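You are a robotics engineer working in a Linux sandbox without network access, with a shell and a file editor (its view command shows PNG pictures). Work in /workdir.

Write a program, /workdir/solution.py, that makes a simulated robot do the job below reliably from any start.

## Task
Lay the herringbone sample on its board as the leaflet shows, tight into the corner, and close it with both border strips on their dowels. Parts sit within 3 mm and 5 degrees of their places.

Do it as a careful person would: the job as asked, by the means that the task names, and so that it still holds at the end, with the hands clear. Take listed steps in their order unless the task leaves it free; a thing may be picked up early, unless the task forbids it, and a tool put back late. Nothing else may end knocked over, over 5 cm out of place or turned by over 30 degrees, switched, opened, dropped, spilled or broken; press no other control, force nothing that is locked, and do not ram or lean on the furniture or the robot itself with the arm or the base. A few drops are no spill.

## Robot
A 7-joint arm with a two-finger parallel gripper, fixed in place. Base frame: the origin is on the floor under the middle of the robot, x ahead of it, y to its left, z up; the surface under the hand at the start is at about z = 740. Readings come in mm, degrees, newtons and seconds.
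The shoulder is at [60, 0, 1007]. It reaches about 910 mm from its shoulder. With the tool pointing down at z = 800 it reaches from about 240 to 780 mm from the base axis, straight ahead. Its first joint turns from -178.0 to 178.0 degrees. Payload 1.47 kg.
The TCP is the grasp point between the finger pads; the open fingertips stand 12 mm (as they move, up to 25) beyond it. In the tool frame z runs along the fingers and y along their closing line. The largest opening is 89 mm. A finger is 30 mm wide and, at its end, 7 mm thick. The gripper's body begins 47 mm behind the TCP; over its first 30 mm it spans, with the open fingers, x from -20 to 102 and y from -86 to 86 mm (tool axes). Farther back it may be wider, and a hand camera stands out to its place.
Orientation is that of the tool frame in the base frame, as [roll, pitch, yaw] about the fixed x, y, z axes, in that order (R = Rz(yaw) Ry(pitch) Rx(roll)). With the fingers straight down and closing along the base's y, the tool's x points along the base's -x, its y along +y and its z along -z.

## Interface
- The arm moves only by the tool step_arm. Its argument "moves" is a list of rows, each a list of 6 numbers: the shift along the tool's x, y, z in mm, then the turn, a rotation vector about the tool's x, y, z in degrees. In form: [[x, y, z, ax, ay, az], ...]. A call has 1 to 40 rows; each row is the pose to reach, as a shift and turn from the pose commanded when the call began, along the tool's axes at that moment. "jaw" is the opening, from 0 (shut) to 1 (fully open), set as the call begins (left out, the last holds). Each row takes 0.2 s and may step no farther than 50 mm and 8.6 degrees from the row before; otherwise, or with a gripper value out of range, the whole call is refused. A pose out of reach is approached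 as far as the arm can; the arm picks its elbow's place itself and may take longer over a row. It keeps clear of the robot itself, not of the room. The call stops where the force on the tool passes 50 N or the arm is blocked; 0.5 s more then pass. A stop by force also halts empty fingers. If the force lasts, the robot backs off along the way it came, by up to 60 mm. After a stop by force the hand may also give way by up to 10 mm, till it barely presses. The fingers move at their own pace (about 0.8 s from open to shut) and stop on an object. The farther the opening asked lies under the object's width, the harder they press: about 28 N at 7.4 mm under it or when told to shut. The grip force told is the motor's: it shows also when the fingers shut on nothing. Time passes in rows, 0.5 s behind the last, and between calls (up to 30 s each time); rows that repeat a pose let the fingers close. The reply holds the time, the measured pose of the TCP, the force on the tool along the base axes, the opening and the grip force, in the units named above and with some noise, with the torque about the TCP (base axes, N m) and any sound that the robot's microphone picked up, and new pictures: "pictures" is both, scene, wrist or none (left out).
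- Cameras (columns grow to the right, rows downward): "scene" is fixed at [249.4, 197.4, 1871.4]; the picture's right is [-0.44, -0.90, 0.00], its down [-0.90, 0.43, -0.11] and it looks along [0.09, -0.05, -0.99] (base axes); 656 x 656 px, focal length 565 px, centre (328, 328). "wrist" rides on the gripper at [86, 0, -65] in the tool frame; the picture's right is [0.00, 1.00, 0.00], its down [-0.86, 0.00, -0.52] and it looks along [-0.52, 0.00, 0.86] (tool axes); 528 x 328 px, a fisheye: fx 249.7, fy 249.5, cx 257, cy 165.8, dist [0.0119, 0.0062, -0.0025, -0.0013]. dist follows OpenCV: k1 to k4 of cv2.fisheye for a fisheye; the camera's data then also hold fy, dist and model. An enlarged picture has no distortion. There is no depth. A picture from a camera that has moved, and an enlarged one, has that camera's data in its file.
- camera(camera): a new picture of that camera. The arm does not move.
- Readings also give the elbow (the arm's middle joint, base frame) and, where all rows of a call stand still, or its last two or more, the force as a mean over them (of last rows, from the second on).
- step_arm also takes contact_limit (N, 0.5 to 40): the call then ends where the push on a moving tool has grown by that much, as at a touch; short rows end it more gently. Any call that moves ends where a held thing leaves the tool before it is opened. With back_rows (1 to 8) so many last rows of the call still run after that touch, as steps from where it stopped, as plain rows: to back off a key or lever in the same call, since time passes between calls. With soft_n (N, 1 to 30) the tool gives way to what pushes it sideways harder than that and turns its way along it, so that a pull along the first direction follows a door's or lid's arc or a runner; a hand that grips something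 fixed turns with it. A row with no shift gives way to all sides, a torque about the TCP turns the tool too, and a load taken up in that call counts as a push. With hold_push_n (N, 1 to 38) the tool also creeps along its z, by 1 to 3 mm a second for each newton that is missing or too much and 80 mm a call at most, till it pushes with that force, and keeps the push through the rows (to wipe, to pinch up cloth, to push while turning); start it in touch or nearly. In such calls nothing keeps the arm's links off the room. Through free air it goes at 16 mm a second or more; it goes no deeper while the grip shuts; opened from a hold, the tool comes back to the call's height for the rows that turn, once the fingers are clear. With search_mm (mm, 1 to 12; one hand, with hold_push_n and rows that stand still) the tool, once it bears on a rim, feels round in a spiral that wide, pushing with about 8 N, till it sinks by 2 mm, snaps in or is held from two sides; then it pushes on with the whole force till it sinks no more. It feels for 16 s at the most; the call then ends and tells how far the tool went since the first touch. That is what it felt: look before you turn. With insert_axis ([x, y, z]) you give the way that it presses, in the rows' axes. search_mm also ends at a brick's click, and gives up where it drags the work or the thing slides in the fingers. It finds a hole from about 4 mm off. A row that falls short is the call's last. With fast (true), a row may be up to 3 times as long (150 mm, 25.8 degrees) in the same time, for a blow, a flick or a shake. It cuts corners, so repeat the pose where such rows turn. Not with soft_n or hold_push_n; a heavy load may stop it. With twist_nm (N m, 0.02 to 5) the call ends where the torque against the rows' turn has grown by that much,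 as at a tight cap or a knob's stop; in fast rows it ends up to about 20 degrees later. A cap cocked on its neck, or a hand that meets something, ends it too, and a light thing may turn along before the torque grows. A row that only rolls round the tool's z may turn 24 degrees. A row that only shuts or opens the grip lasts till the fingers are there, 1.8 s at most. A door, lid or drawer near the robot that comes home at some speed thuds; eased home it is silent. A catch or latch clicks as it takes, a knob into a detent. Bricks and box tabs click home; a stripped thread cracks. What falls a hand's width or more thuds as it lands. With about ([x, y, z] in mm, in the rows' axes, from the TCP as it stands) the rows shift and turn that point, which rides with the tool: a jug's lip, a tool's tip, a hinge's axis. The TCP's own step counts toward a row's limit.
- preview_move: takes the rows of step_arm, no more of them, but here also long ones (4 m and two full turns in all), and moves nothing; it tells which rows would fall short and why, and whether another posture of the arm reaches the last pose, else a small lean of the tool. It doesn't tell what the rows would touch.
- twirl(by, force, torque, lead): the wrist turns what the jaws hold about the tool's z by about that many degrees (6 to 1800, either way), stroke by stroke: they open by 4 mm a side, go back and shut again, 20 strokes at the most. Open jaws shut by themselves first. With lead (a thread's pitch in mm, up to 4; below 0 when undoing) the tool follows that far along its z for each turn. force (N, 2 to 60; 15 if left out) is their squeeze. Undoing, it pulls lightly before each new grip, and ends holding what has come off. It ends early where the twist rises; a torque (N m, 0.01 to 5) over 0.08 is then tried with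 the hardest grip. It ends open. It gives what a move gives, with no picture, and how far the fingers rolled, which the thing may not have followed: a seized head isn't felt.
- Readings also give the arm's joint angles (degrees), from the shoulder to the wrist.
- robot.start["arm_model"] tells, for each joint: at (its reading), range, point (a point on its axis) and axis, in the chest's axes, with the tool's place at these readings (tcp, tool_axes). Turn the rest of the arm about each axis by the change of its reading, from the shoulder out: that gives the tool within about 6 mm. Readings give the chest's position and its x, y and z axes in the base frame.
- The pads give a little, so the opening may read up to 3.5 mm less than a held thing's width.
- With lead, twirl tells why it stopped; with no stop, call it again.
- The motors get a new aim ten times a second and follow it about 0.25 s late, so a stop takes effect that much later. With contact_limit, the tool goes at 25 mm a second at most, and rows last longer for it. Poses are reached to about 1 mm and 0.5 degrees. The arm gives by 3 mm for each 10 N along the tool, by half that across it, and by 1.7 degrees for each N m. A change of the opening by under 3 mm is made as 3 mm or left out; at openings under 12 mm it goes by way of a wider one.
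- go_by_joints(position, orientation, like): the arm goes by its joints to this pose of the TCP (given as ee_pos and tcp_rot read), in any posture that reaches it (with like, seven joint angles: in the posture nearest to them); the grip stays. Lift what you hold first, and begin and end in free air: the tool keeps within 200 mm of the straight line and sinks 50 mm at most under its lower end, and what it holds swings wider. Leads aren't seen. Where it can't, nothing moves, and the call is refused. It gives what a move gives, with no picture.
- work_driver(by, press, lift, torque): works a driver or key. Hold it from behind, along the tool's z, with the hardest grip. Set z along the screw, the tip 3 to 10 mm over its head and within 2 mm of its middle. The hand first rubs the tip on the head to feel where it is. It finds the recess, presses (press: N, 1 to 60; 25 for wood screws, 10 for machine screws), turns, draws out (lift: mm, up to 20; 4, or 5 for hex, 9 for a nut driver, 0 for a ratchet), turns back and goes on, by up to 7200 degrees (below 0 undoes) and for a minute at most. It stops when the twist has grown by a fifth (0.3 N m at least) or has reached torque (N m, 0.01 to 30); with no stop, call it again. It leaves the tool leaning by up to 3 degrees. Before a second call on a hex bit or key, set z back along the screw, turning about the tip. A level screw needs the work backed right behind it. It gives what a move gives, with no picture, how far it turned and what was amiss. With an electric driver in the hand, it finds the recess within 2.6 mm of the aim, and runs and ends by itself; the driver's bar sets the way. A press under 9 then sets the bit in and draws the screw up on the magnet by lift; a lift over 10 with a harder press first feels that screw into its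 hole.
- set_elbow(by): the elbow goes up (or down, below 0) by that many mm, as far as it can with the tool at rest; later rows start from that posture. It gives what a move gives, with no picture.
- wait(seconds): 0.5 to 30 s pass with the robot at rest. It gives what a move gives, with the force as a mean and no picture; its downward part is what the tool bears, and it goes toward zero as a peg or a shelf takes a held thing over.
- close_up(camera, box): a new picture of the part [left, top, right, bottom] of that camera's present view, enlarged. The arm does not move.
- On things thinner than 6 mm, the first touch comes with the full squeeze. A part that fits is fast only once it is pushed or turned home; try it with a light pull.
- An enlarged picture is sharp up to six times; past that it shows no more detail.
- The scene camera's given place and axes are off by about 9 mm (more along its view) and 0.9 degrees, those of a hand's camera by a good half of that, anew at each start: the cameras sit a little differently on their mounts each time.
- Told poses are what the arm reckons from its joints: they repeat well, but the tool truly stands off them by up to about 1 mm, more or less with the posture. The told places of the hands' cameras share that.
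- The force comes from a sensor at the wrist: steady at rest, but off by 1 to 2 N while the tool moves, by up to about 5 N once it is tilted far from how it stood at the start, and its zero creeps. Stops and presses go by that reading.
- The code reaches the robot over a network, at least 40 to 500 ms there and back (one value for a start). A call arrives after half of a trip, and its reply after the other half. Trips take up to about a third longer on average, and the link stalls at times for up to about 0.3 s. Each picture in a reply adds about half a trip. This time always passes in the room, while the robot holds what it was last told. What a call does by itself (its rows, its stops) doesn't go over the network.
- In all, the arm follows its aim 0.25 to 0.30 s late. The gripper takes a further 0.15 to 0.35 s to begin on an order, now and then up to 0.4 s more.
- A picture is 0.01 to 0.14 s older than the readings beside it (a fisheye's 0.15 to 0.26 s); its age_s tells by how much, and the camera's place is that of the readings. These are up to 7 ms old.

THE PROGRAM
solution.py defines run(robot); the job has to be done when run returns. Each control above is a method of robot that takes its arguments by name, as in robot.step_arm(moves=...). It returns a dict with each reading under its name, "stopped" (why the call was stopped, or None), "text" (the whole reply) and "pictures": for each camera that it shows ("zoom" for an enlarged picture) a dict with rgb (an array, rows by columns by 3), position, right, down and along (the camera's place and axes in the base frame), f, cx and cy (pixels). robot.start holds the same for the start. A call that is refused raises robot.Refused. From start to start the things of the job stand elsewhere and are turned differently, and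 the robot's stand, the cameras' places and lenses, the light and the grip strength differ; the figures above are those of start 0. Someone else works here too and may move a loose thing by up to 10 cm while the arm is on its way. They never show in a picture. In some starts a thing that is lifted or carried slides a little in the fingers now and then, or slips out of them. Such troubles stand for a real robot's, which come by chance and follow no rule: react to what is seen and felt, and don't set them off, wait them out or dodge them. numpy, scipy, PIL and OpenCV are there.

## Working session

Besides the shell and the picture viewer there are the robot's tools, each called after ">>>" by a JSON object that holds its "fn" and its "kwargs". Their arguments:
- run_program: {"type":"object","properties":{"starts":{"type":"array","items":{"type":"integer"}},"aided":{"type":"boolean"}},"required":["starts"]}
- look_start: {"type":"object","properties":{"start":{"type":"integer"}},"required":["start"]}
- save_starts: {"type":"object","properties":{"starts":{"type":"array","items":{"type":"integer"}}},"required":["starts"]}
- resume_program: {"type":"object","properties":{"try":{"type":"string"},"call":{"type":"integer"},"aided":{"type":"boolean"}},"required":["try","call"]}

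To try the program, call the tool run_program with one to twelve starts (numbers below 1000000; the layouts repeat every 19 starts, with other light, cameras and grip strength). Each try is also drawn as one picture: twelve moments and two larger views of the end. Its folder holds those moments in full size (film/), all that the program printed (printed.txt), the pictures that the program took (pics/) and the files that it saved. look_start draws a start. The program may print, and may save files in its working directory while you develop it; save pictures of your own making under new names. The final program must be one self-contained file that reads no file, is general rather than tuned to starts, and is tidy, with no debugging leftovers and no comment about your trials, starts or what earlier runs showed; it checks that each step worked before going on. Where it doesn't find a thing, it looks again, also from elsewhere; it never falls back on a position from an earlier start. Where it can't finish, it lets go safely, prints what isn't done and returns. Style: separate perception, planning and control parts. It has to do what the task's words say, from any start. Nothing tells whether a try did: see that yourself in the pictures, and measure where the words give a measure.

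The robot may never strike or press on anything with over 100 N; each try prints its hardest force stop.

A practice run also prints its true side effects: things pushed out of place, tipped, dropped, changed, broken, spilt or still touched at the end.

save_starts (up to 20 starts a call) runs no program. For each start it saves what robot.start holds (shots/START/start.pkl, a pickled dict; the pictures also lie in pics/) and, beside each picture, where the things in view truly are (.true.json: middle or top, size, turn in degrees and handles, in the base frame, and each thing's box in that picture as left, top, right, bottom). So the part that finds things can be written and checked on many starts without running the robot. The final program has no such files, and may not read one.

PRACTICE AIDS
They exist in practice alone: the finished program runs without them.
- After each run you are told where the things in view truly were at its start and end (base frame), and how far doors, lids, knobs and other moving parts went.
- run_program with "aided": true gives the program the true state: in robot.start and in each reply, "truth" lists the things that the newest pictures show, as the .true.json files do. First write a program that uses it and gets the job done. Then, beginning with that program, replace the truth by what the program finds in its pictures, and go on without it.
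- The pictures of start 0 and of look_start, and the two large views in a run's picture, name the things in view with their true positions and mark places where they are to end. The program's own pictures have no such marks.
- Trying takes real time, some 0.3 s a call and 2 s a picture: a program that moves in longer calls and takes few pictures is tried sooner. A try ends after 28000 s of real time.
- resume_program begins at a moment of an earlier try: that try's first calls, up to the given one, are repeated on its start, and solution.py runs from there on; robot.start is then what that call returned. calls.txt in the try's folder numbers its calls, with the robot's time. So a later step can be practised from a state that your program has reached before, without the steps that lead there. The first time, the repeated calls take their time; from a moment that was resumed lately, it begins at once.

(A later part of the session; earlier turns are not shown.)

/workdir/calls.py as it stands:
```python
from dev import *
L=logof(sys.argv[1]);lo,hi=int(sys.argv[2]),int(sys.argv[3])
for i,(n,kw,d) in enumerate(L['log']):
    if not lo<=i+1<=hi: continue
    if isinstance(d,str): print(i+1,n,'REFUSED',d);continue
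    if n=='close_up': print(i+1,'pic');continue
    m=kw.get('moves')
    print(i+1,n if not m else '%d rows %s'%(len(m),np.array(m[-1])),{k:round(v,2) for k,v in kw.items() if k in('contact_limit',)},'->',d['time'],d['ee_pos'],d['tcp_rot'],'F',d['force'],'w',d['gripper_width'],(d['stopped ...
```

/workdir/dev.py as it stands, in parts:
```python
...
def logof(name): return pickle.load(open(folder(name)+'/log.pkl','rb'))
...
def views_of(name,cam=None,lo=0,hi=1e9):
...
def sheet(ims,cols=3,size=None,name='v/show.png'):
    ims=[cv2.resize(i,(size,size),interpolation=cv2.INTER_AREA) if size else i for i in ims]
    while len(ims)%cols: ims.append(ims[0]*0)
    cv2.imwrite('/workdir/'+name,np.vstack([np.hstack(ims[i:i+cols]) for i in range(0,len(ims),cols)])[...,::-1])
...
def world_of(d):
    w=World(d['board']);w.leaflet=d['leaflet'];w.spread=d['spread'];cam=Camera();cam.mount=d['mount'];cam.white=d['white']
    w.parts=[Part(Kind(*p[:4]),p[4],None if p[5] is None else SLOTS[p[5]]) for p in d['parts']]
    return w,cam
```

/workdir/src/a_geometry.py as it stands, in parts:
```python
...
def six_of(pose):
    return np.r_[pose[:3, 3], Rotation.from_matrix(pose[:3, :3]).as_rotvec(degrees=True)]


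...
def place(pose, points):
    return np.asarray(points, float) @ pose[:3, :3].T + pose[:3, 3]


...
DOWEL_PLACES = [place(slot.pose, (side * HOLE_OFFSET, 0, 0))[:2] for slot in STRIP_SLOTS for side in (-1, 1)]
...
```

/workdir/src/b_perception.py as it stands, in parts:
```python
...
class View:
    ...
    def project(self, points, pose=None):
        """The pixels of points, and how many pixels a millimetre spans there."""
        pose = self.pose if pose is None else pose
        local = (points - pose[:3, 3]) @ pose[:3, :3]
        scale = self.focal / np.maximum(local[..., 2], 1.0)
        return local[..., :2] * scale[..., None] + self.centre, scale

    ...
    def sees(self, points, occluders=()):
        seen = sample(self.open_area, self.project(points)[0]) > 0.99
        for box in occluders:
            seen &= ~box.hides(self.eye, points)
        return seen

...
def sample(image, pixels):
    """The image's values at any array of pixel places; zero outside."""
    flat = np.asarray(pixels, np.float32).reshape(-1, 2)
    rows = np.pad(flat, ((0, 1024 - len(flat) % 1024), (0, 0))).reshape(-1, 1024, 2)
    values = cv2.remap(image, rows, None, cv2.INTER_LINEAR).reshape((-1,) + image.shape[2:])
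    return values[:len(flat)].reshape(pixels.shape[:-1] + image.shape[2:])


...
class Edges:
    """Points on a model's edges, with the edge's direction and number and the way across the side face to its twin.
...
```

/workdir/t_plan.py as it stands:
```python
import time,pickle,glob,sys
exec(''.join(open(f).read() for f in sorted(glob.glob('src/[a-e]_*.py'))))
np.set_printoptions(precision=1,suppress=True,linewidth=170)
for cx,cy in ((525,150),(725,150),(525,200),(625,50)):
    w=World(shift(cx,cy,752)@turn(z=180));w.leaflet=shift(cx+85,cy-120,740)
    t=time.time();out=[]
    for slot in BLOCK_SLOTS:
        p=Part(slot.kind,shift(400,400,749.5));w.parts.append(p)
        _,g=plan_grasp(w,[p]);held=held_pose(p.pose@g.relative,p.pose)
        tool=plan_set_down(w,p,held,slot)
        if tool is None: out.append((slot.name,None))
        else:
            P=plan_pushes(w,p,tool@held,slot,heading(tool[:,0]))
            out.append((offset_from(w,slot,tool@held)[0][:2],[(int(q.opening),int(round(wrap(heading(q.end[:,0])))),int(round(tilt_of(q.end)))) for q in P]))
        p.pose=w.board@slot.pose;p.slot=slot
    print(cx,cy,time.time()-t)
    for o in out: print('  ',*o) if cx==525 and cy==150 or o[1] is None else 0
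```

```bash
cd /workdir && python3 t_plan.py
```

```text
525 150 1.9166195392608643
   [19.5  5.5] [(0, 90, 0), (0, 90, 0), (0, 90, 0)]
   [ 5.5 19.5] [(0, 0, 0), (0, 0, 0), (0, 0, 0)]
   [ 5.5 19.5] [(0, 0, 0), (0, 0, 0), (0, 0, 0)]
   [19.5  5.5] [(0, 90, 0), (0, 90, 0), (0, 90, 0)]
   [ 5.5 19.5] [(0, 0, 0), (0, 0, 0), (0, 0, 0)]
   [ 5.5 19.5] [(0, 0, 0), (0, 0, 0), (0, 0, 0)]
   [ 5.5 19.5] [(0, 0, 0), (0, 0, 0), (0, 0, 0)]
   [19.5  5.5] [(0, 90, 0), (0, 90, 0), (0, 90, 0)]
   [19.5 50. ] [(0, 90, 6), (0, 90, 0), (22, 0, 0)]
   [ 5.5 19.5] [(0, 0, 0), (0, 0, 6), (0, 0, 0)]
   [26.  19.5] [(0, 0, 0), (0, 0, 0), (0, 0, 0)]
   [19.5  5.5] [(0, -90, 0), (0, -90, 0), (0, -90, 0)]
   [ 5.5 19.5] [(0, 0, 0), (0, 0, 6), (0, 0, 0)]
   [19.5  5.5] [(0, -90, 0), (0, -90, 0), (0, -90, 0)]
   [ 5.5 19.5] [(0, 0, 0), (0, 0, 6), (0, 0, 0)]
   [ 5.5 19.5] [(0, 0, 0), (22, 0, 6), (0, 0, 0)]
725 150 0.8316729068756104
525 200 0.911639928817749
625 50 0.8394534587860107
```

>>> {"fn": "run_program", "kwargs": {"starts": [0,1]}}

```text
start 0: the program ran to its end; ended at 1180 s after 660 calls; force stops 0; side effects: none; picture: runs/017_start0/film.png
truly, at the start (base frame, mm): long oak block middle [303.0, 451.0, 749.0], turned -78.0 degrees; square walnut block middle [655.0, -148.0, 749.0], turned -81.0 degrees; long walnut block middle [292.0, -330.0, 749.0], turned 58.0 degrees; long oak block middle [378.0, 414.0, 749.0], turned -88.0 degrees; square oak block middle [283.0, 65.0, 749.0], turned -174.0 degrees; short walnut block middle [457.0, -178.0, 749.0], turned -8.0 degrees; long walnut block middle [379.0, -366.0, 749.0], turned -91.0 degrees; long oak block middle [489.0, 428.0, 749.0], turned -110.0 degrees; short oak block middle [290.0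, 221.0, 749.0], turned 95.0 degrees; long walnut block middle [454.0, -281.0, 749.0], turned 83.0 degrees; long walnut block middle [518.0, -355.0, 749.0], turned -89.0 degrees; long oak block middle [488.0, 228.0, 749.0], turned -152.0 degrees; short walnut block middle [320.0, -191.0, 749.0], turned -59.0 degrees; short oak block middle [648.0, 331.0, 749.0], turned 108.0 degrees; square walnut block middle [651.0, -284.0, 749.0], turned 137.0 degrees; square oak block middle [327.0, 305.0, 749.0], turned 16.0 degrees
truly, at the end (base frame, mm): long oak block middle [436.0, -28.0, 761.0], turned 90.0 degrees; square walnut block middle [556.0, 11.0, 761.0], turned 0.0 degrees; long walnut block middle [397.0, 51.0, 761.0], turned -180.0 degrees; long oak block middle [476.0, 11.0, 761.0], turned -90.0 degrees; square oak block middle [360.0, 259.0, 749.0], turned 176.0 degrees; short walnut block middle [377.0, 12.0, 761.0], turned 0.0 degrees; long walnut block middle [476.0, 131.0, 761.0], turned 0.0 degrees; long oak block middle [516.0, 51.0, 761.0], turned -90.0 degrees; short oak block middle [357.0, 111.0, 761.0], turned 90.0 degrees; long walnut block middle [437.0, 91.0, 761.0], turned -180.0 degrees; long walnut block middle [516.0, -68.0, 761.0], turned 0.0 degrees; long oak block middle [556.0, 91.0, 761.0], turned -90.0 degrees; short walnut block middle [536.0, -28.0, 761.0], turned 0.0 degrees; square oak block middle [397.0, 131.0, 761.0], turned 0.0 degrees; cherry border strip middle [572.0, -293.0, 749.0], turned -94.0 degrees; cherry border strip middle [579.0, 334.0, 749.0], turned 89.0 degrees
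Taking stock again: the long oak block is not where it was.
Taking stock again: the arm was stopped (stopped in row 3: the held thing left the tool; the commanded pose is now the measured one).
Taking stock again: the arm was stopped (stopped in row 5: the held thing left the tool; the commanded pose is now the measured one).
Taking stock again: the arm was stopped (stopped in row 3: the held thing left the tool; the commanded pose is now the measured one).
Taking stock again: the square walnut block is not where it was.
Taking stock again: the square walnut block is not where it was.
Not finished: the hand could not get free.
calls 660 cpu 60

start 1: the program ran to its end; ended at 2065 s after 1224 calls; force stops 0; side effects: none; picture: runs/017_start1/film.png
truly, at the start (base frame, mm): long oak block middle [288.0, 385.0, 749.0], turned -62.0 degrees; square walnut block middle [273.0, -69.0, 749.0], turned 122.0 degrees; long walnut block middle [303.0, -360.0, 749.0], turned -84.0 degrees; long oak block middle [383.0, 463.0, 749.0], turned -96.0 degrees; square oak block middle [653.0, 432.0, 749.0], turned 87.0 degrees; short walnut block middle [318.0, -233.0, 749.0], turned 140.0 degrees; long walnut block middle [393.0, -401.0, 749.0], turned -80.0 degrees; long oak block middle [452.0, 389.0, 749.0], turned -94.0 degrees; short oak block middle [295.0, 250.0, 749.0], turned -92.0 degrees; long walnut block middle [463.0, -357.0, 749.0], turned 90.0 degrees; long walnut block middle [544.0, -385.0, 749.0], turned -112.0 degrees; long oak block middle [528.0, 438.0, 749.0], turned -83.0 degrees; short walnut block middle [478.0, -171.0, 749.0], turned 180.0 degrees; short oak block middle [422.0, 253.0, 749.0], turned -177.0 degrees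; square walnut block middle [387.0, -153.0, 749.0], turned 99.0 degrees; square oak block middle [639.0, 173.0, 749.0], turned 9.0 degrees
truly, at the end (base frame, mm): long oak block middle [476.0, 11.0, 761.0], turned -90.0 degrees; square walnut block middle [357.0, -28.0, 761.0], turned 90.0 degrees; long walnut block middle [476.0, 131.0, 761.0], turned 0.0 degrees; long oak block middle [556.0, 91.0, 761.0], turned -90.0 degrees; square oak block middle [357.0, -68.0, 761.0], turned 90.0 degrees; short walnut block middle [377.0, 12.0, 761.0], turned 180.0 degrees; long walnut block middle [436.0, 91.0, 761.0], turned 0.0 degrees; long oak block middle [516.0, 51.0, 761.0], turned -90.0 degrees; short oak block middle [357.0, 111.0, 761.0], turned -90.0 degrees; long walnut block middle [397.0, 51.0, 761.0], turned -180.0 degrees; long walnut block middle [516.0, -68.0, 761.0], turned 0.0 degrees; long oak block middle [436.0, -29.0, 761.0], turned 90.0 degrees; short walnut block middle [536.0, -28.0, 761.0], turned 180.0 degrees; short oak block middle [397.0, -48.0, 761.0], turned 90.0 degrees; square walnut block middle [556.0, 11.0, 761.0], turned 180.0 degrees; square oak block middle [397.0, 131.0, 761.0], turned 0.0 degrees
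Taking stock again: the short walnut block is not where it was.
Taking stock again: the long walnut block is not where it was.
Taking stock again: the near border strip would not go onto its dowels.
Taking stock again: the border strip sits oddly in the fingers.
Taking stock again: the near border strip would not go onto its dowels.
Taking stock again: the near border strip would not go onto its dowels.
Taking stock again: the near border strip would not go onto its dowels.
Taking stock again: the border strip sits oddly in the fingers.
Taking stock again: the near border strip would not go onto its dowels.
Taking stock again: the near border strip would not go onto its dowels.
Taking stock again: the near border strip would not go onto its dowels.
Taking stock again: the near border strip would not go onto its dowels.
Taking stock again: the near border strip would not go onto its dowels.
Taking stock again: the near border strip would not go onto its dowels.
Taking stock again: the near border strip would not go onto its dowels.
Taking stock again: the near border strip would not go onto its dowels.
Taking stock again: the border strip sits oddly in the fingers.
Taking stock again: the border strip sits oddly in the fingers.
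Not finished: the near border strip would not go into its place.
calls 1224 cpu 110
```

```bash
cd /workdir && grep -v 'push \|sight\|candidate' runs/017_start0/trace.txt | tail -62 | cut -c1-220; echo; grep -A400 'near border strip 1$' runs/017_start1/trace.txt | head -60 | cut -c1-200
```

```text
[396]   laid long walnut block at row 4, column 3 [-2.2 -1.4  0. ] 0.29 1.0
[396] long walnut block at row 1, column 6 1
[396]   pick long walnut block 19.0 [ 518.6 -354.1  749.5    0.     0.    90.6] cost 25.0 [579.4 -37.7 776.6 -51.7   0.    0. ]
[405]   hold [-0.  -0.1 -0.5 -0.  -0.6  0.1] 0.96
[407]   down True -0.0 [ 0.3 -0.1  0.   0.1 -0.2 -0.1]
[408] long walnut block at row 1, column 6 2
[426]   laid long walnut block at row 1, column 6 [-0.8 -2.1  0. ] 0.22 0.99
[426] long oak block at row 4, column 4 1
[426]   pick long oak block 19.0 [302.2 451.7 749.5   0.    0.  101.7] cost 0.0 [512.6  61.8 770.1  39.9  -0.   -0. ]
[436]   hold [-0.8  0.2 -0.1 -0.   0.6  0. ] 0.99
[438]   down True -0.1 [-0.7 -0.1  0.1 -0.1 -0.3  0.1]
[439] long oak block at row 4, column 4 2
[457]   laid long oak block at row 4, column 4 [-1.4 -1.   0. ] -0.12 0.93
[457] short walnut block at row 5, column 4 1
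[457]   pick short walnut block 19.0 [ 457.2 -176.6  749.5    0.     0.   172.5] cost 0.0 [434.7 -24.  770.1  16.4   0.    0. ]
[465]   hold [ 0.4 -0.2  0.  -0.1 -0.6  0.1] 0.95
[467]   down True 0.1 [-0.1  0.3 -0.1 -0.  -0.1 -0.2]
[468] short walnut block at row 5, column 4 2
[486]   laid short walnut block at row 5, column 4 [-2.7 -1.5  0. ] 0.05 0.98
[486] short oak block at row 5, column 5 1
[486]   pick short oak block 19.0 [647.2 330.9 749.5   0.    0.  107.8] cost 0.0 [674.   29.4 770.1  78.4   0.    0. ]
[495]   hold [-2.2  0.3  0.1 -0.1  0.1  0.2] 0.98
[497]   down True -0.2 [-0.2 -0.6  0.2  0.1 -0.1 -0.3]
[498] short oak block at row 5, column 5 2
[516]   laid short oak block at row 5, column 5 [-1.7 -1.8  0. ] -0.4 1.0
[516] square walnut block at row 6, column 5 1
[516]   pick square walnut block 19.0 [ 650.2 -283.2  749.5    0.     0.   137.3] cost 0.0 [654.7 -25.6 770.1 -17.    0.    0. ]
[524]   hold [ 0.3 -0.1 -0.3 -0.1 -0.2  0.1] 0.97
[526]   down True -0.1 [ 0.3 -0.2  0.1 -0.1 -0.1 -0. ]
[527] square walnut block at row 6, column 5 2
[545]   laid square walnut block at row 6, column 5 [-3.  -1.9  0. ] -0.28 1.0
[545] square oak block at row 6, column 6 1
[545]   pick square oak block 19.0 [359.8 259.9 749.5   0.    0.  176. ] cost 0.0 [396.8  40.9 770.1 -44.9   0.    0. ]
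[551] Taking stock again: the arm was stopped (stopped in row 3: the held thing left the tool; the commanded pose is now the measured one).
[559]   search around [361.2 259.7 759. ] missing ['square walnut block']
[559]   search 1.4 None
[570] missing ['square walnut block']
[577]   search around [ 355.7 -591.2  759. ] missing ['square walnut block']
[577]   search 1.4 None
[583]   search around [ 609.6 -591.5  759. ] missing ['square walnut block']
[583]   search 2.58 ('square walnut block', 40.0, array([ 681.5, -593.6,  769.6,  -20.7,  -22.1,   88. ]))
[583] square walnut block at row 6, column 5 3
[583]   pick square walnut block 40.0 [ 681.5 -593.6  769.6  -20.7  -22.1   88. ] cost 30.0 [839.8 -43.8 799.9 -53.8  28.4 -26.7]
[585] Taking stock again: the square walnut block is not where it was.
[592]   search around [ 681.5 -593.6  759. ] missing ['square walnut block']
[592]   search 1.4 None
[602] missing ['square walnut block']
[610]   search around [ 356.4 -591.   759. ] missing ['square walnut block']
[610]   search 1.4 None
[616]   search around [ 609.3 -590.2  759. ] missing ['square walnut block']
[616]   search 2.63 ('square walnut block', 19.0, array([ 691.5, -601. ,  747.4,   26.4,   25. ,   90.3]))
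[616] square walnut block at row 6, column 5 4
[616]   drag square walnut block [ 691.5 -601.   747.4   26.4   25.    90.3] [-25.8  23.6   0. ]
[626]   search around [ 691.5 -601.   759. ] missing ['square walnut block']
[626]   search 1.55 ('square walnut block', 40.0, array([ 671.4, -599.9,  774.4,    3.1,    0.5,    0.3]))
[626] square walnut block at row 6, column 5 5
[626]   pick square walnut block 40.0 [ 671.4 -599.9  774.4    3.1    0.5    0.3] cost 98.0 [841.  -45.2 808.9  38.5  -5.3 -49.5]
[628] Taking stock again: the square walnut block is not where it was.
[635]   search around [ 671.4 -599.9  759. ] missing ['square walnut block']
[635]   search 1.4 None
[645] missing ['square walnut block']
[659] Not finished: the hand could not get free.

[575] near border strip 1
[575]   pick border strip 19.0 [584.9 334.9 749.5   0.    0.   91.3] cost 0.0 [622.6  32.5 776.6  58.7  -0.    0. ]
[577]   sight border strip [-0.7  0.1  0.4] 0.96
[583]   hold [ 0.4 -0.5  1.1  0.  -0.3 -0.1] 0.95
[586]   against [-0.8 -0.3  0.4  0.1 -0.  -0.1] [-0.5 -5.3  0.2]
[587]   seat True [-0.8 -0.  -7.4  0.3 -0.  -0.1] [-1.4 -1.1  2.5]
[588]   hold [ 0.4  0.1  1.2 -0.  -0.7  0.2] 0.94
[588]   holes [16.3 18.4]
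[588]   not threaded [ 5.6  6.4  0.8  0.3 -0.  -0.1]
[590]   hold [-0.2  0.1 -1.4 -0.   0.6 -0. ] 0.96
[593]   against [-1.8 -0.4 -0.3 -0.1 -0.1 -0.2] [-1.  -7.5  0.3]
[594]   seat True [-1.8 -0.  -7.8 -0.1 -0.1 -0.1] [-1.2 -4.5  0.2]
[595]   hold [ 0.4  0.3  2.7 -0.  -1.5  0.3] 0.82
[595]   holes [16.8 21.3]
[595]   not threaded [ 7.3  8.9  0.6 -0.1 -0.1 -0.1]
[597]   hold [-0.3 -0.  -1.7  0.   1.  -0.2] 0.97
[600]   against [ 0.2  0.1  0.2  0.2  0.1 -0.1] [ 0.2 -1.2 -0.9]
[601]   seat False [-0.1 -0.  -0.2  0.2  0.1 -0.1] [ 0.3 -1.2 -0.8]
[602]   hold [ 1.1 -0.4  3.1  0.  -1.5 -0. ] 0.81
[602]   holes [10.5 15.4]
[602]   not threaded [ 4.   4.   7.   0.2  0.1 -0.1]
[604]   hold [-1.  -0.1 -3.3 -0.   1.4 -0. ] 0.96
[604] Taking stock again: the near border strip would not go onto its dowels.
[617]   search around [ 399.2 -220.4  759. ] missing []
[617] near border strip 2
[617]   pick border strip 19.0 [ 677.9 -263.5  749.5    0.     0.     0.6] cost 0.0 [671.7 -23.1 776.6  23.7   0.    0. ]
[619]   sight border strip [-0.2 -0.5  0.1] 0.95
[626]   hold [ 1.1 -0.5  1.2  0.1 -0.3 -0. ] 0.88
[629]   against [-0.9 -0.3  0.5 -0.   0.   0. ] [-1.  -4.8  0. ]
[630]   seat True [-0.9  0.2 -7.4 -0.   0.   0. ] [-0.3 -1.2  0.2]
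[631]   hold [ 0.7  0.2  1.7 -0.  -1.   0.2] 0.88
[631]   holes [16.5 19.8]
[631]   not threaded [ 5.5  6.6  0.6 -0.   0.   0. ]
[633] Taking stock again: the border strip sits oddly in the fingers.
[647]   search around [419.6 280.1 759. ] missing []
[647] near border strip 3
[647]   pick border strip 19.0 [ 397.7 -219.2  749.5    0.     0.    12. ] cost 0.0 [402.6 -33.  776.6  45.   -0.    0. ]
[650]   sight border strip [-0.1 -0.6  0. ] 0.99
[656]   hold [ 0.9 -0.4  1.1  0.1 -0.3 -0.1] 0.96
[659]   against [-1.   0.1 -0.3  0.   0.2 -0.1] [-0.7 -3.8 -0.1]
[660]   seat True [-1.1  0.1 -7.7  0.   0.2  0.1] [-0.3 -1.6  0.3]
[661]   hold [ 0.7  0.2  1.6 -0.  -1.   0.2] 0.88
[661]   holes [16.7 20.3]
[661]   not threaded [5.3 6.5 0.1 0.  0.2 0.1]
[663]   hold [-0.4 -0.2 -1.5  0.   0.9 -0.2] 0.93
[666]   against [-1.7 -0.8  0.1  0.1 -0.3 -0.1] [-1.5 -8.8  0.6]
[667]   seat True [-1.7 -0.6 -7.5  0.5 -0.3 -0. ] [-0.7 -5.   0.9]
[668]   hold [ 0.4  0.4  1.1 -0.  -1.   0.3] 0.89
[668]   holes [16.7 19. ]
[668]   not threaded [ 7.3  8.4  0.2  0.5 -0.3 -0. ]
[670]   hold [-0.2 -0.1 -0.8  0.   0.5 -0.1] 0.96
[673]   against [ 0.5  0.2 -0.1  0.1 -0.   0.3] [ 0.1 -1.2 -0.9]
[674]   seat False [-0.3  0.1  0.1  0.1  0.1  0.1] [-0.4 -1.3 -0.6]
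[675]   hold [ 6.9 -0.1  4.3  0.  -1.1 -0.1] 0.87
[675]   holes [12.  15.8]
[675]   not threaded [3.8 4.1 7.3 0.1 0.1 0.1]
[677]   hold [-7.2 -0.  -4.6 -0.1  0.9  0.1] 0.97
[677] Taking stock again: the near border strip would not go onto its dowels.
[690]   search around [ 400.9 -220.6  759. ] missing []
[690] near border strip 4
```

View /workdir/runs/017_start0/film.png

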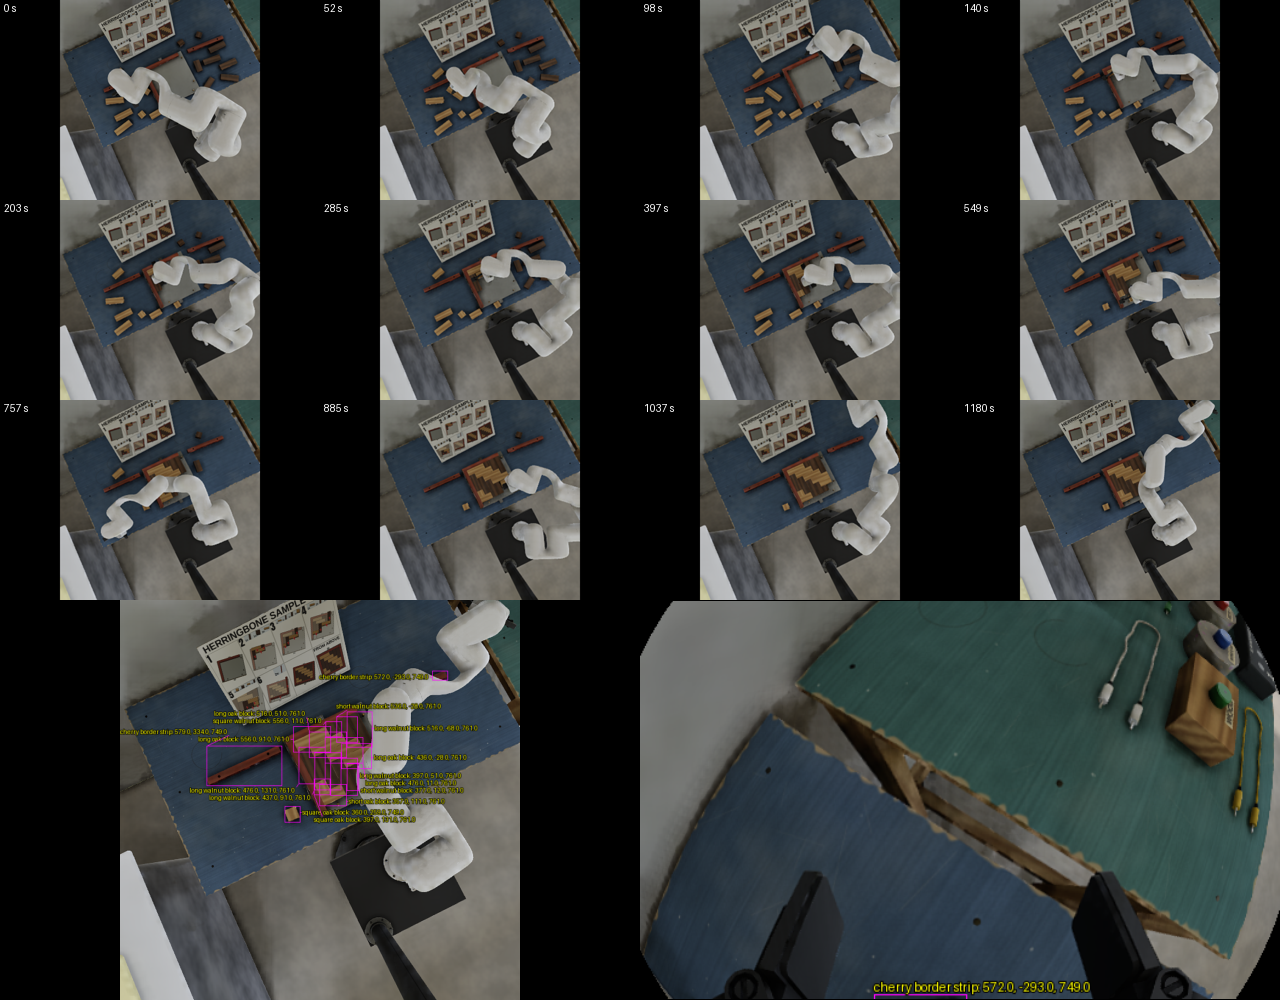

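```bash
cd /workdir && cat >> dev.py <<'EOF'
def state_of(name,call):
    S=logof(name)['states'];k=max(k for k in S if k<=call);return world_of(S[k])
EOF
cat > t2.py <<'EOF'
from dev import *
w,cam=state_of('017_start1',575)
print(six_of(w.board))
V,cam=views_of('017_start1',cam,574,605)
print(list(V))
ims=[np.clip(V[k].rgb*1.4,0,255).astype(np.uint8) for k in (575,583,588,602)]
print([i.shape for i in ims])
sheet(ims,2,600)
EOF
python3 t2.py
```

```text
[ 575.4  151.1  752.    -0.    -0.  -180. ]
[575, 577, 583, 588, 590, 595, 597, 602, 604]
[(528, 528, 3), (528, 528, 3), (528, 528, 3), (528, 528, 3)]
```

View /workdir/v/show.png

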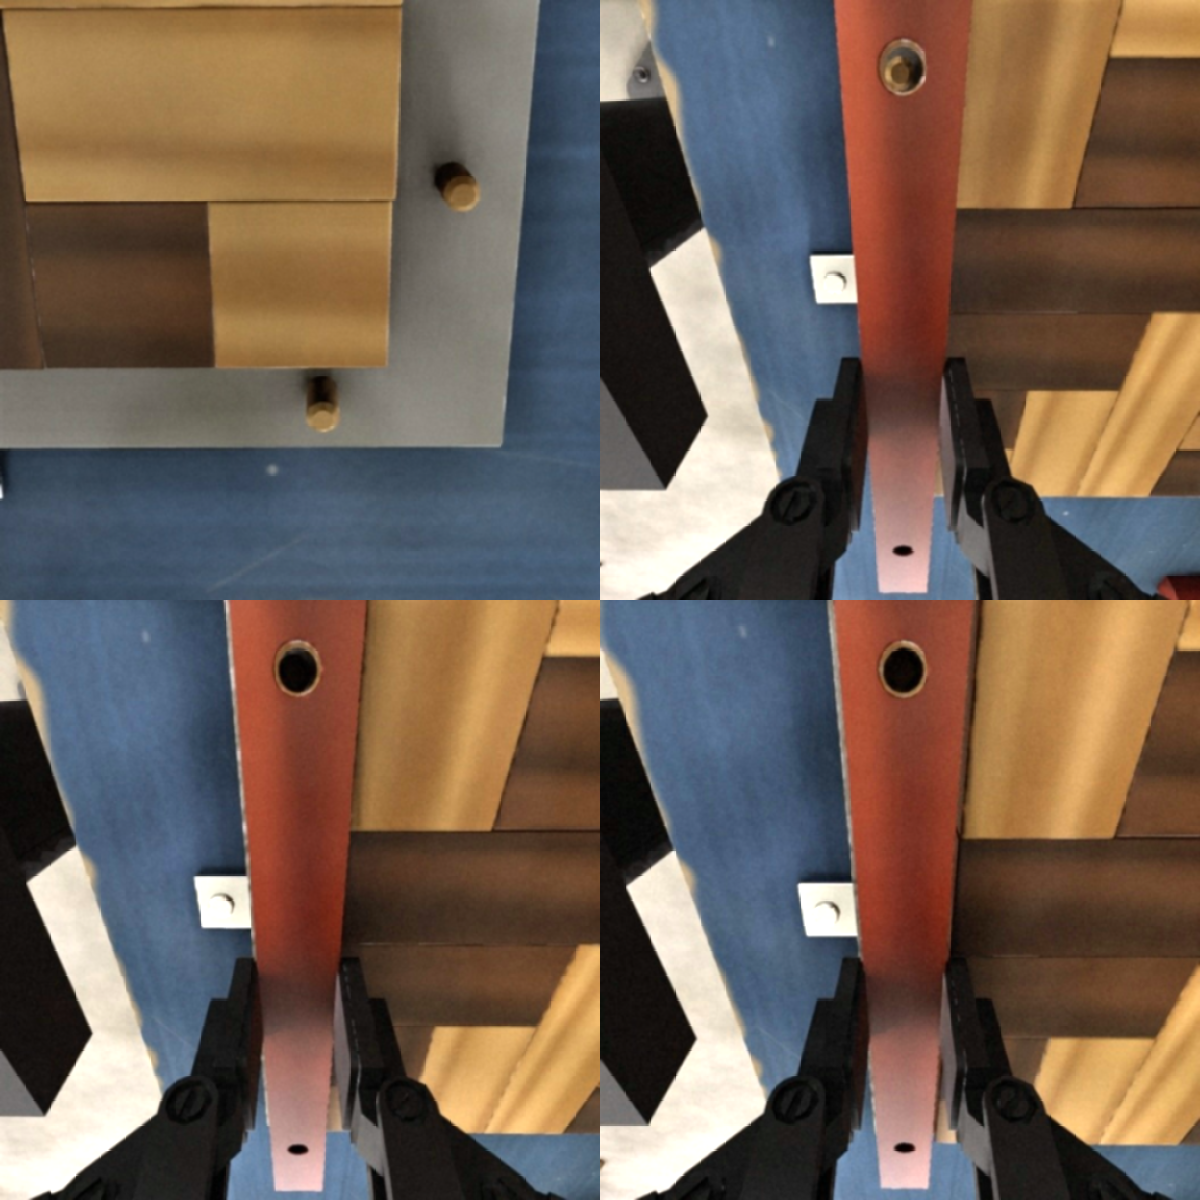

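```bash
cd /workdir && cat > t2.py <<'EOF'
from dev import *
np.set_printoptions(precision=2,suppress=True,linewidth=170)
def circle_edges(c,r,z,side):
    a=np.linspace(0,2*np.pi,32,endpoint=False);rad=np.c_[np.cos(a),np.sin(a),0*a]
    return Edges(rad*r+(*c,z),np.cross((0,0,1),rad),np.full(32,side),0*rad)
for name in ('017_start1','017_start0'):
    w,cam=state_of(name,575 if name[-1]=='1' else 545)
    V,cam=views_of(name,cam,10,575 if name[-1]=='1' else 545)
    print(name,six_of(w.board))
    for k,v in V.items():
        if v.opening<80: continue
        ws,_=state_of(name,max(k,min(logof(name)['states']))) if 0 else (w,None)
        out=[]
        for i,c in enumerate(DOWEL_PLACES):
            p=place(w.board,(*c,15))
            if not v.sees(place(w.board,np.array([(c[0]+a,c[1]+b,15) for a in (-7,7) for b in (-7,7)]))).all() or np.linalg.norm(p-v.eye)>230: continue
            # brightness centroid of the top at z=14.5
            g=np.dstack(np.meshgrid(np.arange(-8,8.01,.1),np.arange(-8,8.01,.1)));P=place(w.board,np.dstack([g+c,np.full(g.shape[:2],14.5)]).reshape(-1,3))
            im=sample(v.rgb,v.project(P)[0]).reshape(161,161,3)
            s=im[...,0]-0.8*im[...,2]
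            k2=cv2.getStructuringElement(cv2.MORPH_ELLIPSE,(71,71)).astype(np.float32);k2/=k2.sum()
            r=cv2.filter2D(s,-1,k2);j=np.unravel_index(r.argmax(),r.shape)
            out.append((i,g[j]+c))
        if out: print(k,*out)
EOF
python3 t2.py; grep laid runs/017_start1/trace.txt | cut -c1-100
```

```text
017_start1 [ 575.43  151.15  752.     -0.     -0.   -179.99]
357 (0, array([253.1,  44. ]))
417 (2, array([ 18.6, 254.4]))
451 (3, array([198.6, 253.6]))
509 (3, array([199.4, 253.5]))
539 (1, array([252.9, 223.5]))
575 (1, array([253.7, 223.2])) (3, array([198.7, 253.7]))
017_start0 [ 574.56  150.64  752.     -0.     -0.   -179.97]
191 (0, array([252.9,  42.8]))
331 (0, array([253.2,  42.6]))
396 (0, array([253.4,  42.6]))
426 (2, array([ 18.4, 253.4]))
457 (3, array([198.1, 253.3]))
516 (3, array([198.3, 253.2]))
545 (1, array([252.6, 222.6]))
[107]   laid long oak block at row 1, column 1 [-0.2 -0.4  0. ] -0.01 1.0
[147]   laid long walnut block at row 2, column 1 [-1.1  0.3  0. ] -0.16 1.0
[176]   laid square walnut block at row 1, column 4 [-0.6 -0.8  0. ] 0.02 1.0
[205]   laid long oak block at row 2, column 2 [-0.7 -0.4  0. ] 0.04 1.0
[234]   laid square oak block at row 5, column 1 [-1.4  0.3  0. ] 0.01 1.0
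[265]   laid long walnut block at row 3, column 2 [-1.3  0.   0. ] -0.2 1.0
[294]   laid short walnut block at row 1, column 5 [-0.6 -1.4  0. ] 0.29 0.96
[325]   laid long oak block at row 3, column 3 [-0.4 -1.5  0. ] -0.25 1.0
[357]   laid short oak block at row 6, column 1 [-2.4  0.9  0. ] -0.41 1.0
[387]   laid long walnut block at row 4, column 3 [-1.5 -1.1  0. ] 0.53 0.99
[417]   laid long walnut block at row 1, column 6 [-0.6 -1.3  0. ] 0.18 0.96
[451]   laid long oak block at row 4, column 4 [-1.1 -0.9  0. ] -0.54 1.0
[480]   laid short walnut block at row 5, column 4 [-1.9 -1.1  0. ] 0.16 0.98
[509]   laid short oak block at row 5, column 5 [-0.7 -1.5  0. ] -0.36 0.98
[539]   laid square walnut block at row 6, column 5 [-2.7 -1.1  0. ] -0.26 0.97
[575]   laid square oak block at row 6, column 6 [-2. -2.  0.] 0.02 1.0
```

```bash
cd /workdir && python3 calls.py 017_start0 644 660 90 j | cut -c1-260; python3 - <<'EOF'
from dev import *
L=logof('017_start1')['log']
for i in (584,585,586,593,594,600,601,673,674):
    d=L[i-1][2]; print(i,d['force'],d['ft_torque'],(d['stopped'] or '')[:150])
EOF
grep -v 'push \|sight\|candidate' runs/017_start0/trace.txt | grep -B2 -A8 'Taking' | head -70 | cut -c1-200
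```

```text
644 9 rows [   0.2 -230.     0.2   -0.    -0.     0. ] {} -> 1150.9 [373.9, 490.4, 1060.6] [179.8, -31.2, 0.2] F [-0.1, 0.2, -0.6] w 88.9  [-48.1, -30.3, 99.5, 98.3, 4.6, 58.1, 55.7]
645 pic
646 21 rows [231.4 402.6 190.8 -24.3  -7.4  47.5] {} -> 1158.5 [670.8, 87.5, 1016.5] [179.9, -22.7, -53.3] F [0.0, -0.2, -0.5] w 88.9  [-114.2, -40.8, 108.0, 86.3, 21.4, 65.8, 50.4]
647 21 rows [298.1 403.1 174.8 -17.5  -7.4  50.5] {} -> 1163.5 [551.8, -428.5, 971.6] [-180.0, -15.0, -106.7] F [0.0, -0.1, -0.5] w 88.9  [-175.4, -56.1, 105.1, 71.3, 42.5, 78.1, 46.4]
648 11 rows [222.4 154.   82.6  -6.   -3.9  26. ] {} -> 1164.5 [543.9, -437.7, 970.3] [179.9, -14.8, -107.9] F [0.0, 0.1, -0.7] w 88.9  [-175.4, -65.8, 91.9, 69.9, 56.6, 85.4, 41.6]
649 8 rows [215.  143.8  76.8  -5.6  -3.7  24.8] {} -> 1165.5 [541.4, -439.9, 970.4] [179.9, -14.9, -107.9] F [0.0, 0.0, -0.8] w 88.9  [-175.5, -64.6, 93.5, 70.3, 55.0, 84.3, 41.7]
650 3 rows [  0.  -0. -15.  -0.  -0.   0.] {} -> 1166.7 [542.0, -435.9, 984.8] [179.9, -14.9, -107.9] F [0.1, 0.0, -0.7] w 88.9  [-175.5, -63.6, 92.8, 69.0, 54.2, 85.9, 42.2]
651 11 rows [   5.5 -132.3   64.5   13.1   35.7  -20. ] {} -> 1169.6 [661.4, -497.9, 923.5] [179.9, -51.0, -84.7] F [0.0, -0.3, -0.6] w 88.9  [-172.8, -85.7, 92.2, 67.1, 57.4, 44.9, 36.7]
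652 pic
653 9 rows [ 41.6  46.5  27.   28.9  -9.6 -27.8] {} -> 1171.8 [633.7, -532.2, 934.1] [179.9, -44.5, -58.1] F [0.0, -0.1, -0.6] w 88.9  [-175.4, -83.9, 89.3, 76.2, 96.7, 49.1, -18.0]
654 3 rows [  8.5  20.8   1.4   9.4  -3.4 -10. ] {} -> 1172.6 [633.9, -532.2, 934.5] [180.0, -44.5, -57.7] F [-0.1, -0.3, -0.5] w 88.9  [-175.4, -84.6, 88.4, 76.3, 98.1, 49.9, -18.6]
655 3 rows [  0.  -0. -15.  -0.  -0.   0.] {} -> 1173.9 [628.2, -522.6, 945.4] [180.0, -44.5, -57.7] F [0.1, -0.1, -0.6] w 88.9  [-173.0, -83.4, 87.8, 79.5, 97.5, 50.7, -19.6]
656 6 rows [-17.7 -41.7  12.7 -19.8   6.5  18. ] {} -> 1175.8 [660.8, -497.0, 923.6] [-179.7, -51.3, -84.4] F [0.2, -0.1, -0.6] w 88.9  [-173.3, -95.8, 77.9, 67.2, 75.7, 53.0, 31.8]
657 pic
658 9 rows [ 41.6  46.5  27.1  28.8  -9.6 -27.7] {} -> 1177.8 [635.0, -531.4, 933.8] [-179.9, -44.4, -57.7] F [0.0, -0.1, -0.4] w 88.9  [-175.4, -83.9, 89.2, 76.1, 97.2, 49.4, -18.5]
659 3 rows [ 8.6 22.4  1.   8.9 -3.3 -9.7] {} -> 1178.7 [634.7, -531.7, 933.6] [-179.9, -44.4, -57.4] F [0.3, -0.3, -0.4] w 88.9  [-175.4, -83.8, 89.4, 76.3, 97.5, 49.4, -19.3]
660 3 rows [  0.  -0. -15.  -0.   0.  -0.] {} -> 1180.0 [628.5, -522.9, 944.7] [-179.9, -44.4, -57.3] F [0.1, -0.2, -0.5] w 88.9  [-173.1, -83.5, 87.6, 79.4, 98.1, 51.0, -20.1]
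584 [0.2, -1.2, -0.8] [0.18, 0.03, 0.02] 
585 [0.1, -0.9, -0.5] [0.14, 0.01, 0.02] 
586 [-0.5, -5.3, 0.2] [0.13, 0.04, 0.05] 
593 [-1.0, -7.5, 0.3] [0.09, 0.1, 0.12] 
594 [-1.2, -4.5, 0.2] [0.18, 0.1, 0.01] stopped in row 5: the force on the tool changed by as much as was asked; the commanded pose now lies on the row's line, as far along as the tool got
600 [0.2, -1.2, -0.9] [0.18, 0.03, 0.02] 
601 [0.3, -1.2, -0.8] [0.18, 0.05, 0.02] 
673 [0.1, -1.2, -0.9] [0.17, 0.01, 0.01] 
674 [-0.4, -1.3, -0.6] [0.18, 0.09, 0.08] 
[21] long oak block at row 1, column 1 1
[21]   pick long oak block 19.0 [487.3 227.5 749.5   0.    0.   27.9] cost 0.0 [484.1  28.  770.1  -0.2   0.    0. ]
[23] Taking stock again: the long oak block is not where it was.
[30]   search around [487.3 227.5 759. ] missing ['short walnut block']
[30]   search 1.4 None
[41] missing []
[41] long oak block at row 1, column 1 2
[41]   pick long oak block 19.0 [472.1 298.4 749.5   0.    0.   29. ] cost 0.0 [508.8  35.9 770.1  -6.9   0.    0. ]
[50]   hold [-0.1 -0.4 -3.4 -0.1  0.2 -0. ] 0.93
[52]   down True -0.5 [ 0.2  0.9  0.5 -0.1 -0.   0. ]
[53] long oak block at row 1, column 1 3
--
[331] long walnut block at row 4, column 3 1
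[331]   pick long walnut block 19.0 [ 291.7 -329.4  749.5    0.     0.    58. ] cost 0.0 [402.7 -54.9 770.1 -67.1  -0.   -0. ]
[338] Taking stock again: the arm was stopped (stopped in row 3: the held thing left the tool; the commanded pose is now the measured one).
[346]   search around [ 292.5 -328.5  759. ] missing []
[346] long walnut block at row 4, column 3 2
[346]   pick long walnut block 19.0 [ 283.2 -318.   749.5    0.     0.    62.7] cost 0.0 [388.5 -54.9 770.1 -62.3  -0.    0. ]
[354] Taking stock again: the arm was stopped (stopped in row 5: the held thing left the tool; the commanded pose is now the measured one).
[362]   search around [ 333.9 -261.1  759. ] missing []
[362] long walnut block at row 4, column 3 3
[362]   pick long walnut block 19.0 [ 303.9 -285.2  749.5    0.     0.    67. ] cost 0.0 [375.3 -49.5 770.1 -63.5   0.    0. ]
[372]   hold [-0.4 -0.4 -5.2 -0.1 -0.8  0. ] 0.93
[375]   hold [ 0.5 -0.3  0.2  0.  -0.1 -0.1] 0.96
[377]   down True 0.4 [ 0.1 -0.2 -0.3  0.   0.1 -0.2]
[378] long walnut block at row 4, column 3 4
[396]   laid long walnut block at row 4, column 3 [-2.2 -1.4  0. ] 0.29 1.0
--
[545] square oak block at row 6, column 6 1
[545]   pick square oak block 19.0 [359.8 259.9 749.5   0.    0.  176. ] cost 0.0 [396.8  40.9 770.1 -44.9   0.    0. ]
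[551] Taking stock again: the arm was stopped (stopped in row 3: the held thing left the tool; the commanded pose is now the measured one).
[559]   search around [361.2 259.7 759. ] missing ['square walnut block']
[559]   search 1.4 None
[570] missing ['square walnut block']
[577]   search around [ 355.7 -591.2  759. ] missing ['square walnut block']
[577]   search 1.4 None
[583]   search around [ 609.6 -591.5  759. ] missing ['square walnut block']
[583]   search 2.58 ('square walnut block', 40.0, array([ 681.5, -593.6,  769.6,  -20.7,  -22.1,   88. ]))
[583] square walnut block at row 6, column 5 3
[583]   pick square walnut block 40.0 [ 681.5 -593.6  769.6  -20.7  -22.1   88. ] cost 30.0 [839.8 -43.8 799.9 -53.8  28.4 -26.7]
[585] Taking stock again: the square walnut block is not where it was.
[592]   search around [ 681.5 -593.6  759. ] missing ['square walnut block']
[592]   search 1.4 None
[602] missing ['square walnut block']
[610]   search around [ 356.4 -591.   759. ] missing ['square walnut block']
[610]   search 1.4 None
[616]   search around [ 609.3 -590.2  759. ] missing ['square walnut block']
[616]   search 2.63 ('square walnut block', 19.0, array([ 691.5, -601. ,  747.4,   26.4,   25. ,   90.3]))
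[616] square walnut block at row 6, column 5 4
--
[626] square walnut block at row 6, column 5 5
[626]   pick square walnut block 40.0 [ 671.4 -599.9  774.4    3.1    0.5    0.3] cost 98.0 [841.  -45.2 808.9  38.5  -5.3 -49.5]
[628] Taking stock again: the square walnut block is not where it was.
[635]   search around [ 671.4 -599.9  759. ] missing ['square walnut block']
[635]   search 1.4 None
[645] missing ['square walnut block']
[659] Not finished: the hand could not get free.
```

```bash
cd /workdir && python3 - <<'EOF'
from dev import *
for name in ('017_start0','017_start1'):
    L=logof(name)['log'];print(name)
    for i,(n,kw,d) in enumerate(L):
        if i%(40 if name[-1]=='0' else 80)==0 or (name[-1]=='0' and i>545 and i%10==0):
            while 'joint angles' not in d: i+=1;d=L[i][2]
            print(i+1,d['ee_pos'],d['joint angles'],d['elbow'])
print(logof('017_start0')['start']['arm_model'])
EOF
```

```text
017_start0
1 [439.7, 29.9, 1089.7] [6.3, -43.3, -0.3, 145.2, -4.4, 47.1, 7.9] [-102.1, -17.9, 1256.3]
42 [578.6, -35.8, 935.4] [94.1, -37.0, -89.8, 120.4, -43.5, 52.3, 8.7] [125.0, -172.0, 1241.2]
81 [469.5, 111.4, 818.0] [116.5, -31.4, -100.4, 134.9, -43.8, 47.9, 47.0] [177.9, -121.2, 1251.9]
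121 [550.3, -27.5, 780.2] [118.4, -41.6, -117.8, 120.1, -50.1, 50.0, 30.7] [202.1, -165.0, 1210.0]
161 [514.6, 43.5, 869.5] [103.8, -78.2, -80.9, 123.3, -67.9, 82.5, -42.2] [178.0, -265.0, 1074.9]
201 [428.7, 70.6, 815.4] [100.4, -62.6, -85.7, 141.4, -69.0, 71.5, 59.2] [158.0, -245.1, 1145.1]
241 [468.8, -31.2, 802.6] [92.7, -68.5, -89.5, 134.4, -74.2, 75.9, 44.9] [125.1, -270.0, 1115.1]
281 [443.3, 11.1, 780.5] [95.0, -73.8, -90.5, 139.6, -79.5, 77.5, -36.8] [136.8, -275.9, 1087.9]
321 [353.0, 51.7, 780.6] [87.0, -68.5, -85.9, 156.7, -77.4, 72.0, -27.6] [98.1, -273.9, 1118.0]
361 [358.7, -249.2, 951.0] [48.7, -80.4, -64.2, 132.9, -61.2, 91.2, -19.5] [-93.0, -245.0, 1078.0]
401 [518.0, -354.1, 776.8] [90.4, -65.3, -109.4, 96.8, -66.0, 69.4, 87.9] [110.9, -272.9, 1114.0]
441 [377.1, -34.6, 811.1] [75.1, -78.4, -80.7, 151.5, -76.1, 84.2, 137.0] [37.1, -288.9, 1074.1]
481 [375.1, -29.5, 780.6] [76.9, -86.4, -86.1, 152.3, -84.6, 88.7, 49.1] [44.9, -295.9, 1029.0]
521 [650.6, -282.9, 770.3] [114.4, -83.8, -96.7, 71.6, -82.1, 85.9, 48.4] [228.2, -244.0, 1033.1]
551 [361.2, 259.6, 817.2] [134.6, -66.1, -86.7, 136.7, -70.9, 75.0, 93.4] [285.0, -153.0, 1127.9]
561 [374.4, 490.6, 1059.7] [109.3, 13.1, -47.3, 98.0, -20.8, 60.2, 72.1] [63.0, 108.0, 1283.9]
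571 [339.9, -602.1, 957.9] [82.7, -80.2, -71.0, 65.2, -101.8, 112.2, 92.2] [73.2, -290.0, 1074.1]
582 [570.2, -586.9, 949.1] [100.9, -88.2, -65.9, 46.1, -91.6, 80.7, -26.8] [162.0, -278.1, 1036.9]
591 [579.3, -586.6, 923.4] [88.2, -101.7, -67.7, 65.0, -85.1, 59.4, -32.1] [100.2, -292.0, 967.0]
601 [374.5, 490.3, 1058.3] [88.8, 10.4, -23.8, 97.6, -27.4, 62.2, 76.4] [83.0, 98.9, 1287.0]
611 [607.1, -550.0, 948.1] [-18.5, 60.1, -47.4, 51.5, 20.4, 56.3, 40.3] [305.0, -122.9, 1122.0]
621 [679.6, -498.7, 924.3] [2.5, 74.2, -69.7, 63.8, 30.6, 37.3, 47.7] [349.1, -36.9, 1069.1]
632 [619.8, -549.1, 939.2] [-15.9, 49.8, -40.5, 76.5, 55.8, 27.1, -32.0] [291.0, -101.0, 1165.0]
642 [373.8, 260.1, 1060.5] [-1.4, -43.0, 41.7, 139.3, 11.0, 49.6, 32.6] [-110.0, 39.0, 1247.9]
651 [661.4, -497.9, 923.5] [-172.8, -85.7, 92.2, 67.1, 57.4, 44.9, 36.7] [357.0, -14.9, 1026.9]
017_start1
1 [439.9, 29.9, 1090.0] [6.4, -43.0, -0.4, 144.7, -4.5, 47.6, 8.2] [-99.9, -18.1, 1256.9]
81 [383.5, 463.5, 792.4] [-93.6, -36.9, 144.2, 104.0, 28.2, 48.2, -47.3] [103.9, 207.0, 1215.9]
161 [550.1, -47.2, 811.0] [-124.6, -38.1, 114.2, 119.9, 45.4, 52.1, -36.5] [212.1, 135.9, 1223.8]
241 [392.4, -400.3, 816.2] [-77.5, 24.0, 28.9, 115.5, -16.1, 44.4, 41.1] [120.0, -152.1, 1256.2]
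321 [443.4, 11.0, 779.8] [-68.5, 15.2, 67.0, 145.8, -27.8, 31.0, -68.2] [140.1, -72.0, 1283.8]
401 [490.2, -127.4, 811.2] [-89.4, 38.9, 75.9, 129.0, -50.0, 52.4, 18.5] [112.9, -192.9, 1227.0]
481 [422.0, 253.1, 834.6] [-25.0, 13.0, 60.3, 132.9, -16.8, 41.8, 44.9] [162.0, 2.9, 1286.9]
561 [309.6, -70.4, 811.3] [-26.2, -25.4, 12.9, 170.0, 9.5, 35.2, -22.1] [-5.9, 46.1, 1293.8]
641 [418.8, 280.7, 870.0] [-5.8, 7.2, 44.2, 127.7, -5.5, 48.0, 49.1] [138.0, 29.0, 1293.0]
721 [321.7, 18.0, 811.8] [2.9, -24.2, 1.9, 169.4, -0.4, 34.9, -85.0] [-12.0, -2.1, 1296.1]
801 [318.4, 14.9, 805.1] [13.3, -23.9, -12.2, 170.3, -9.4, 33.5, -79.6] [-7.0, -26.8, 1295.9]
882 [318.3, 15.3, 812.7] [23.2, -27.1, -23.9, 169.6, -18.7, 36.9, -72.9] [-15.0, -55.1, 1290.2]
961 [318.3, 14.9, 811.1] [32.8, -29.2, -35.9, 169.2, -28.1, 38.4, -66.9] [-12.0, -83.2, 1283.1]
1042 [318.2, 15.5, 812.7] [47.4, -36.6, -52.7, 167.7, -43.0, 45.0, -55.7] [-10.1, -138.0, 1260.9]
1122 [325.1, 18.7, 819.5] [53.6, -39.4, -56.9, 165.2, -45.7, 49.4, -52.3] [-2.0, -158.0, 1252.0]
1201 [324.1, 18.4, 804.8] [56.6, -37.6, -61.7, 165.7, -49.3, 46.6, -50.5] [10.9, -158.1, 1254.1]
{'at': [25.8, 1.88, 9.92, 110.83, -0.43, 67.36, -144.07], 'range': [[-175.0, 175.0], [-116.0, 118.0], [-175.0, 175.0], [-3.0, 181.0], [-175.0, 175.0], [-95.0, 178.0], [-175.0, 175.0]], 'point': [[60.0, 0.0, 0.0], [60.0, 0.0, 0.0], [68.7, 4.2, 292.8], [111.3, 34.8, 291.1], [391.9, 237.0, 230.5], [391.9, 237.0, 230.5], [453.5, 281.4, 133.5]], 'axis': [[0.0, 0.0, 1.0], [-0.4352, 0.9003, 0.0], [0.0296, 0.0143, 0.9995], [-0.5838, 0.8119, 0.0057], [0.7478, 0.5404, -0.3857], [-0.5862, 0.8102, -0.0013], [0.0001, -0.0016, -1.0]], 'slides': [False, False, False, False, False, False, False], 'tcp': [453.5, 281.2, -16.3], 'tool_axes': [[-1.0, 0.0007, -0.0001], [0.0007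, 1.0, -0.0016], [0.0001, -0.0016, -1.0]]}
```

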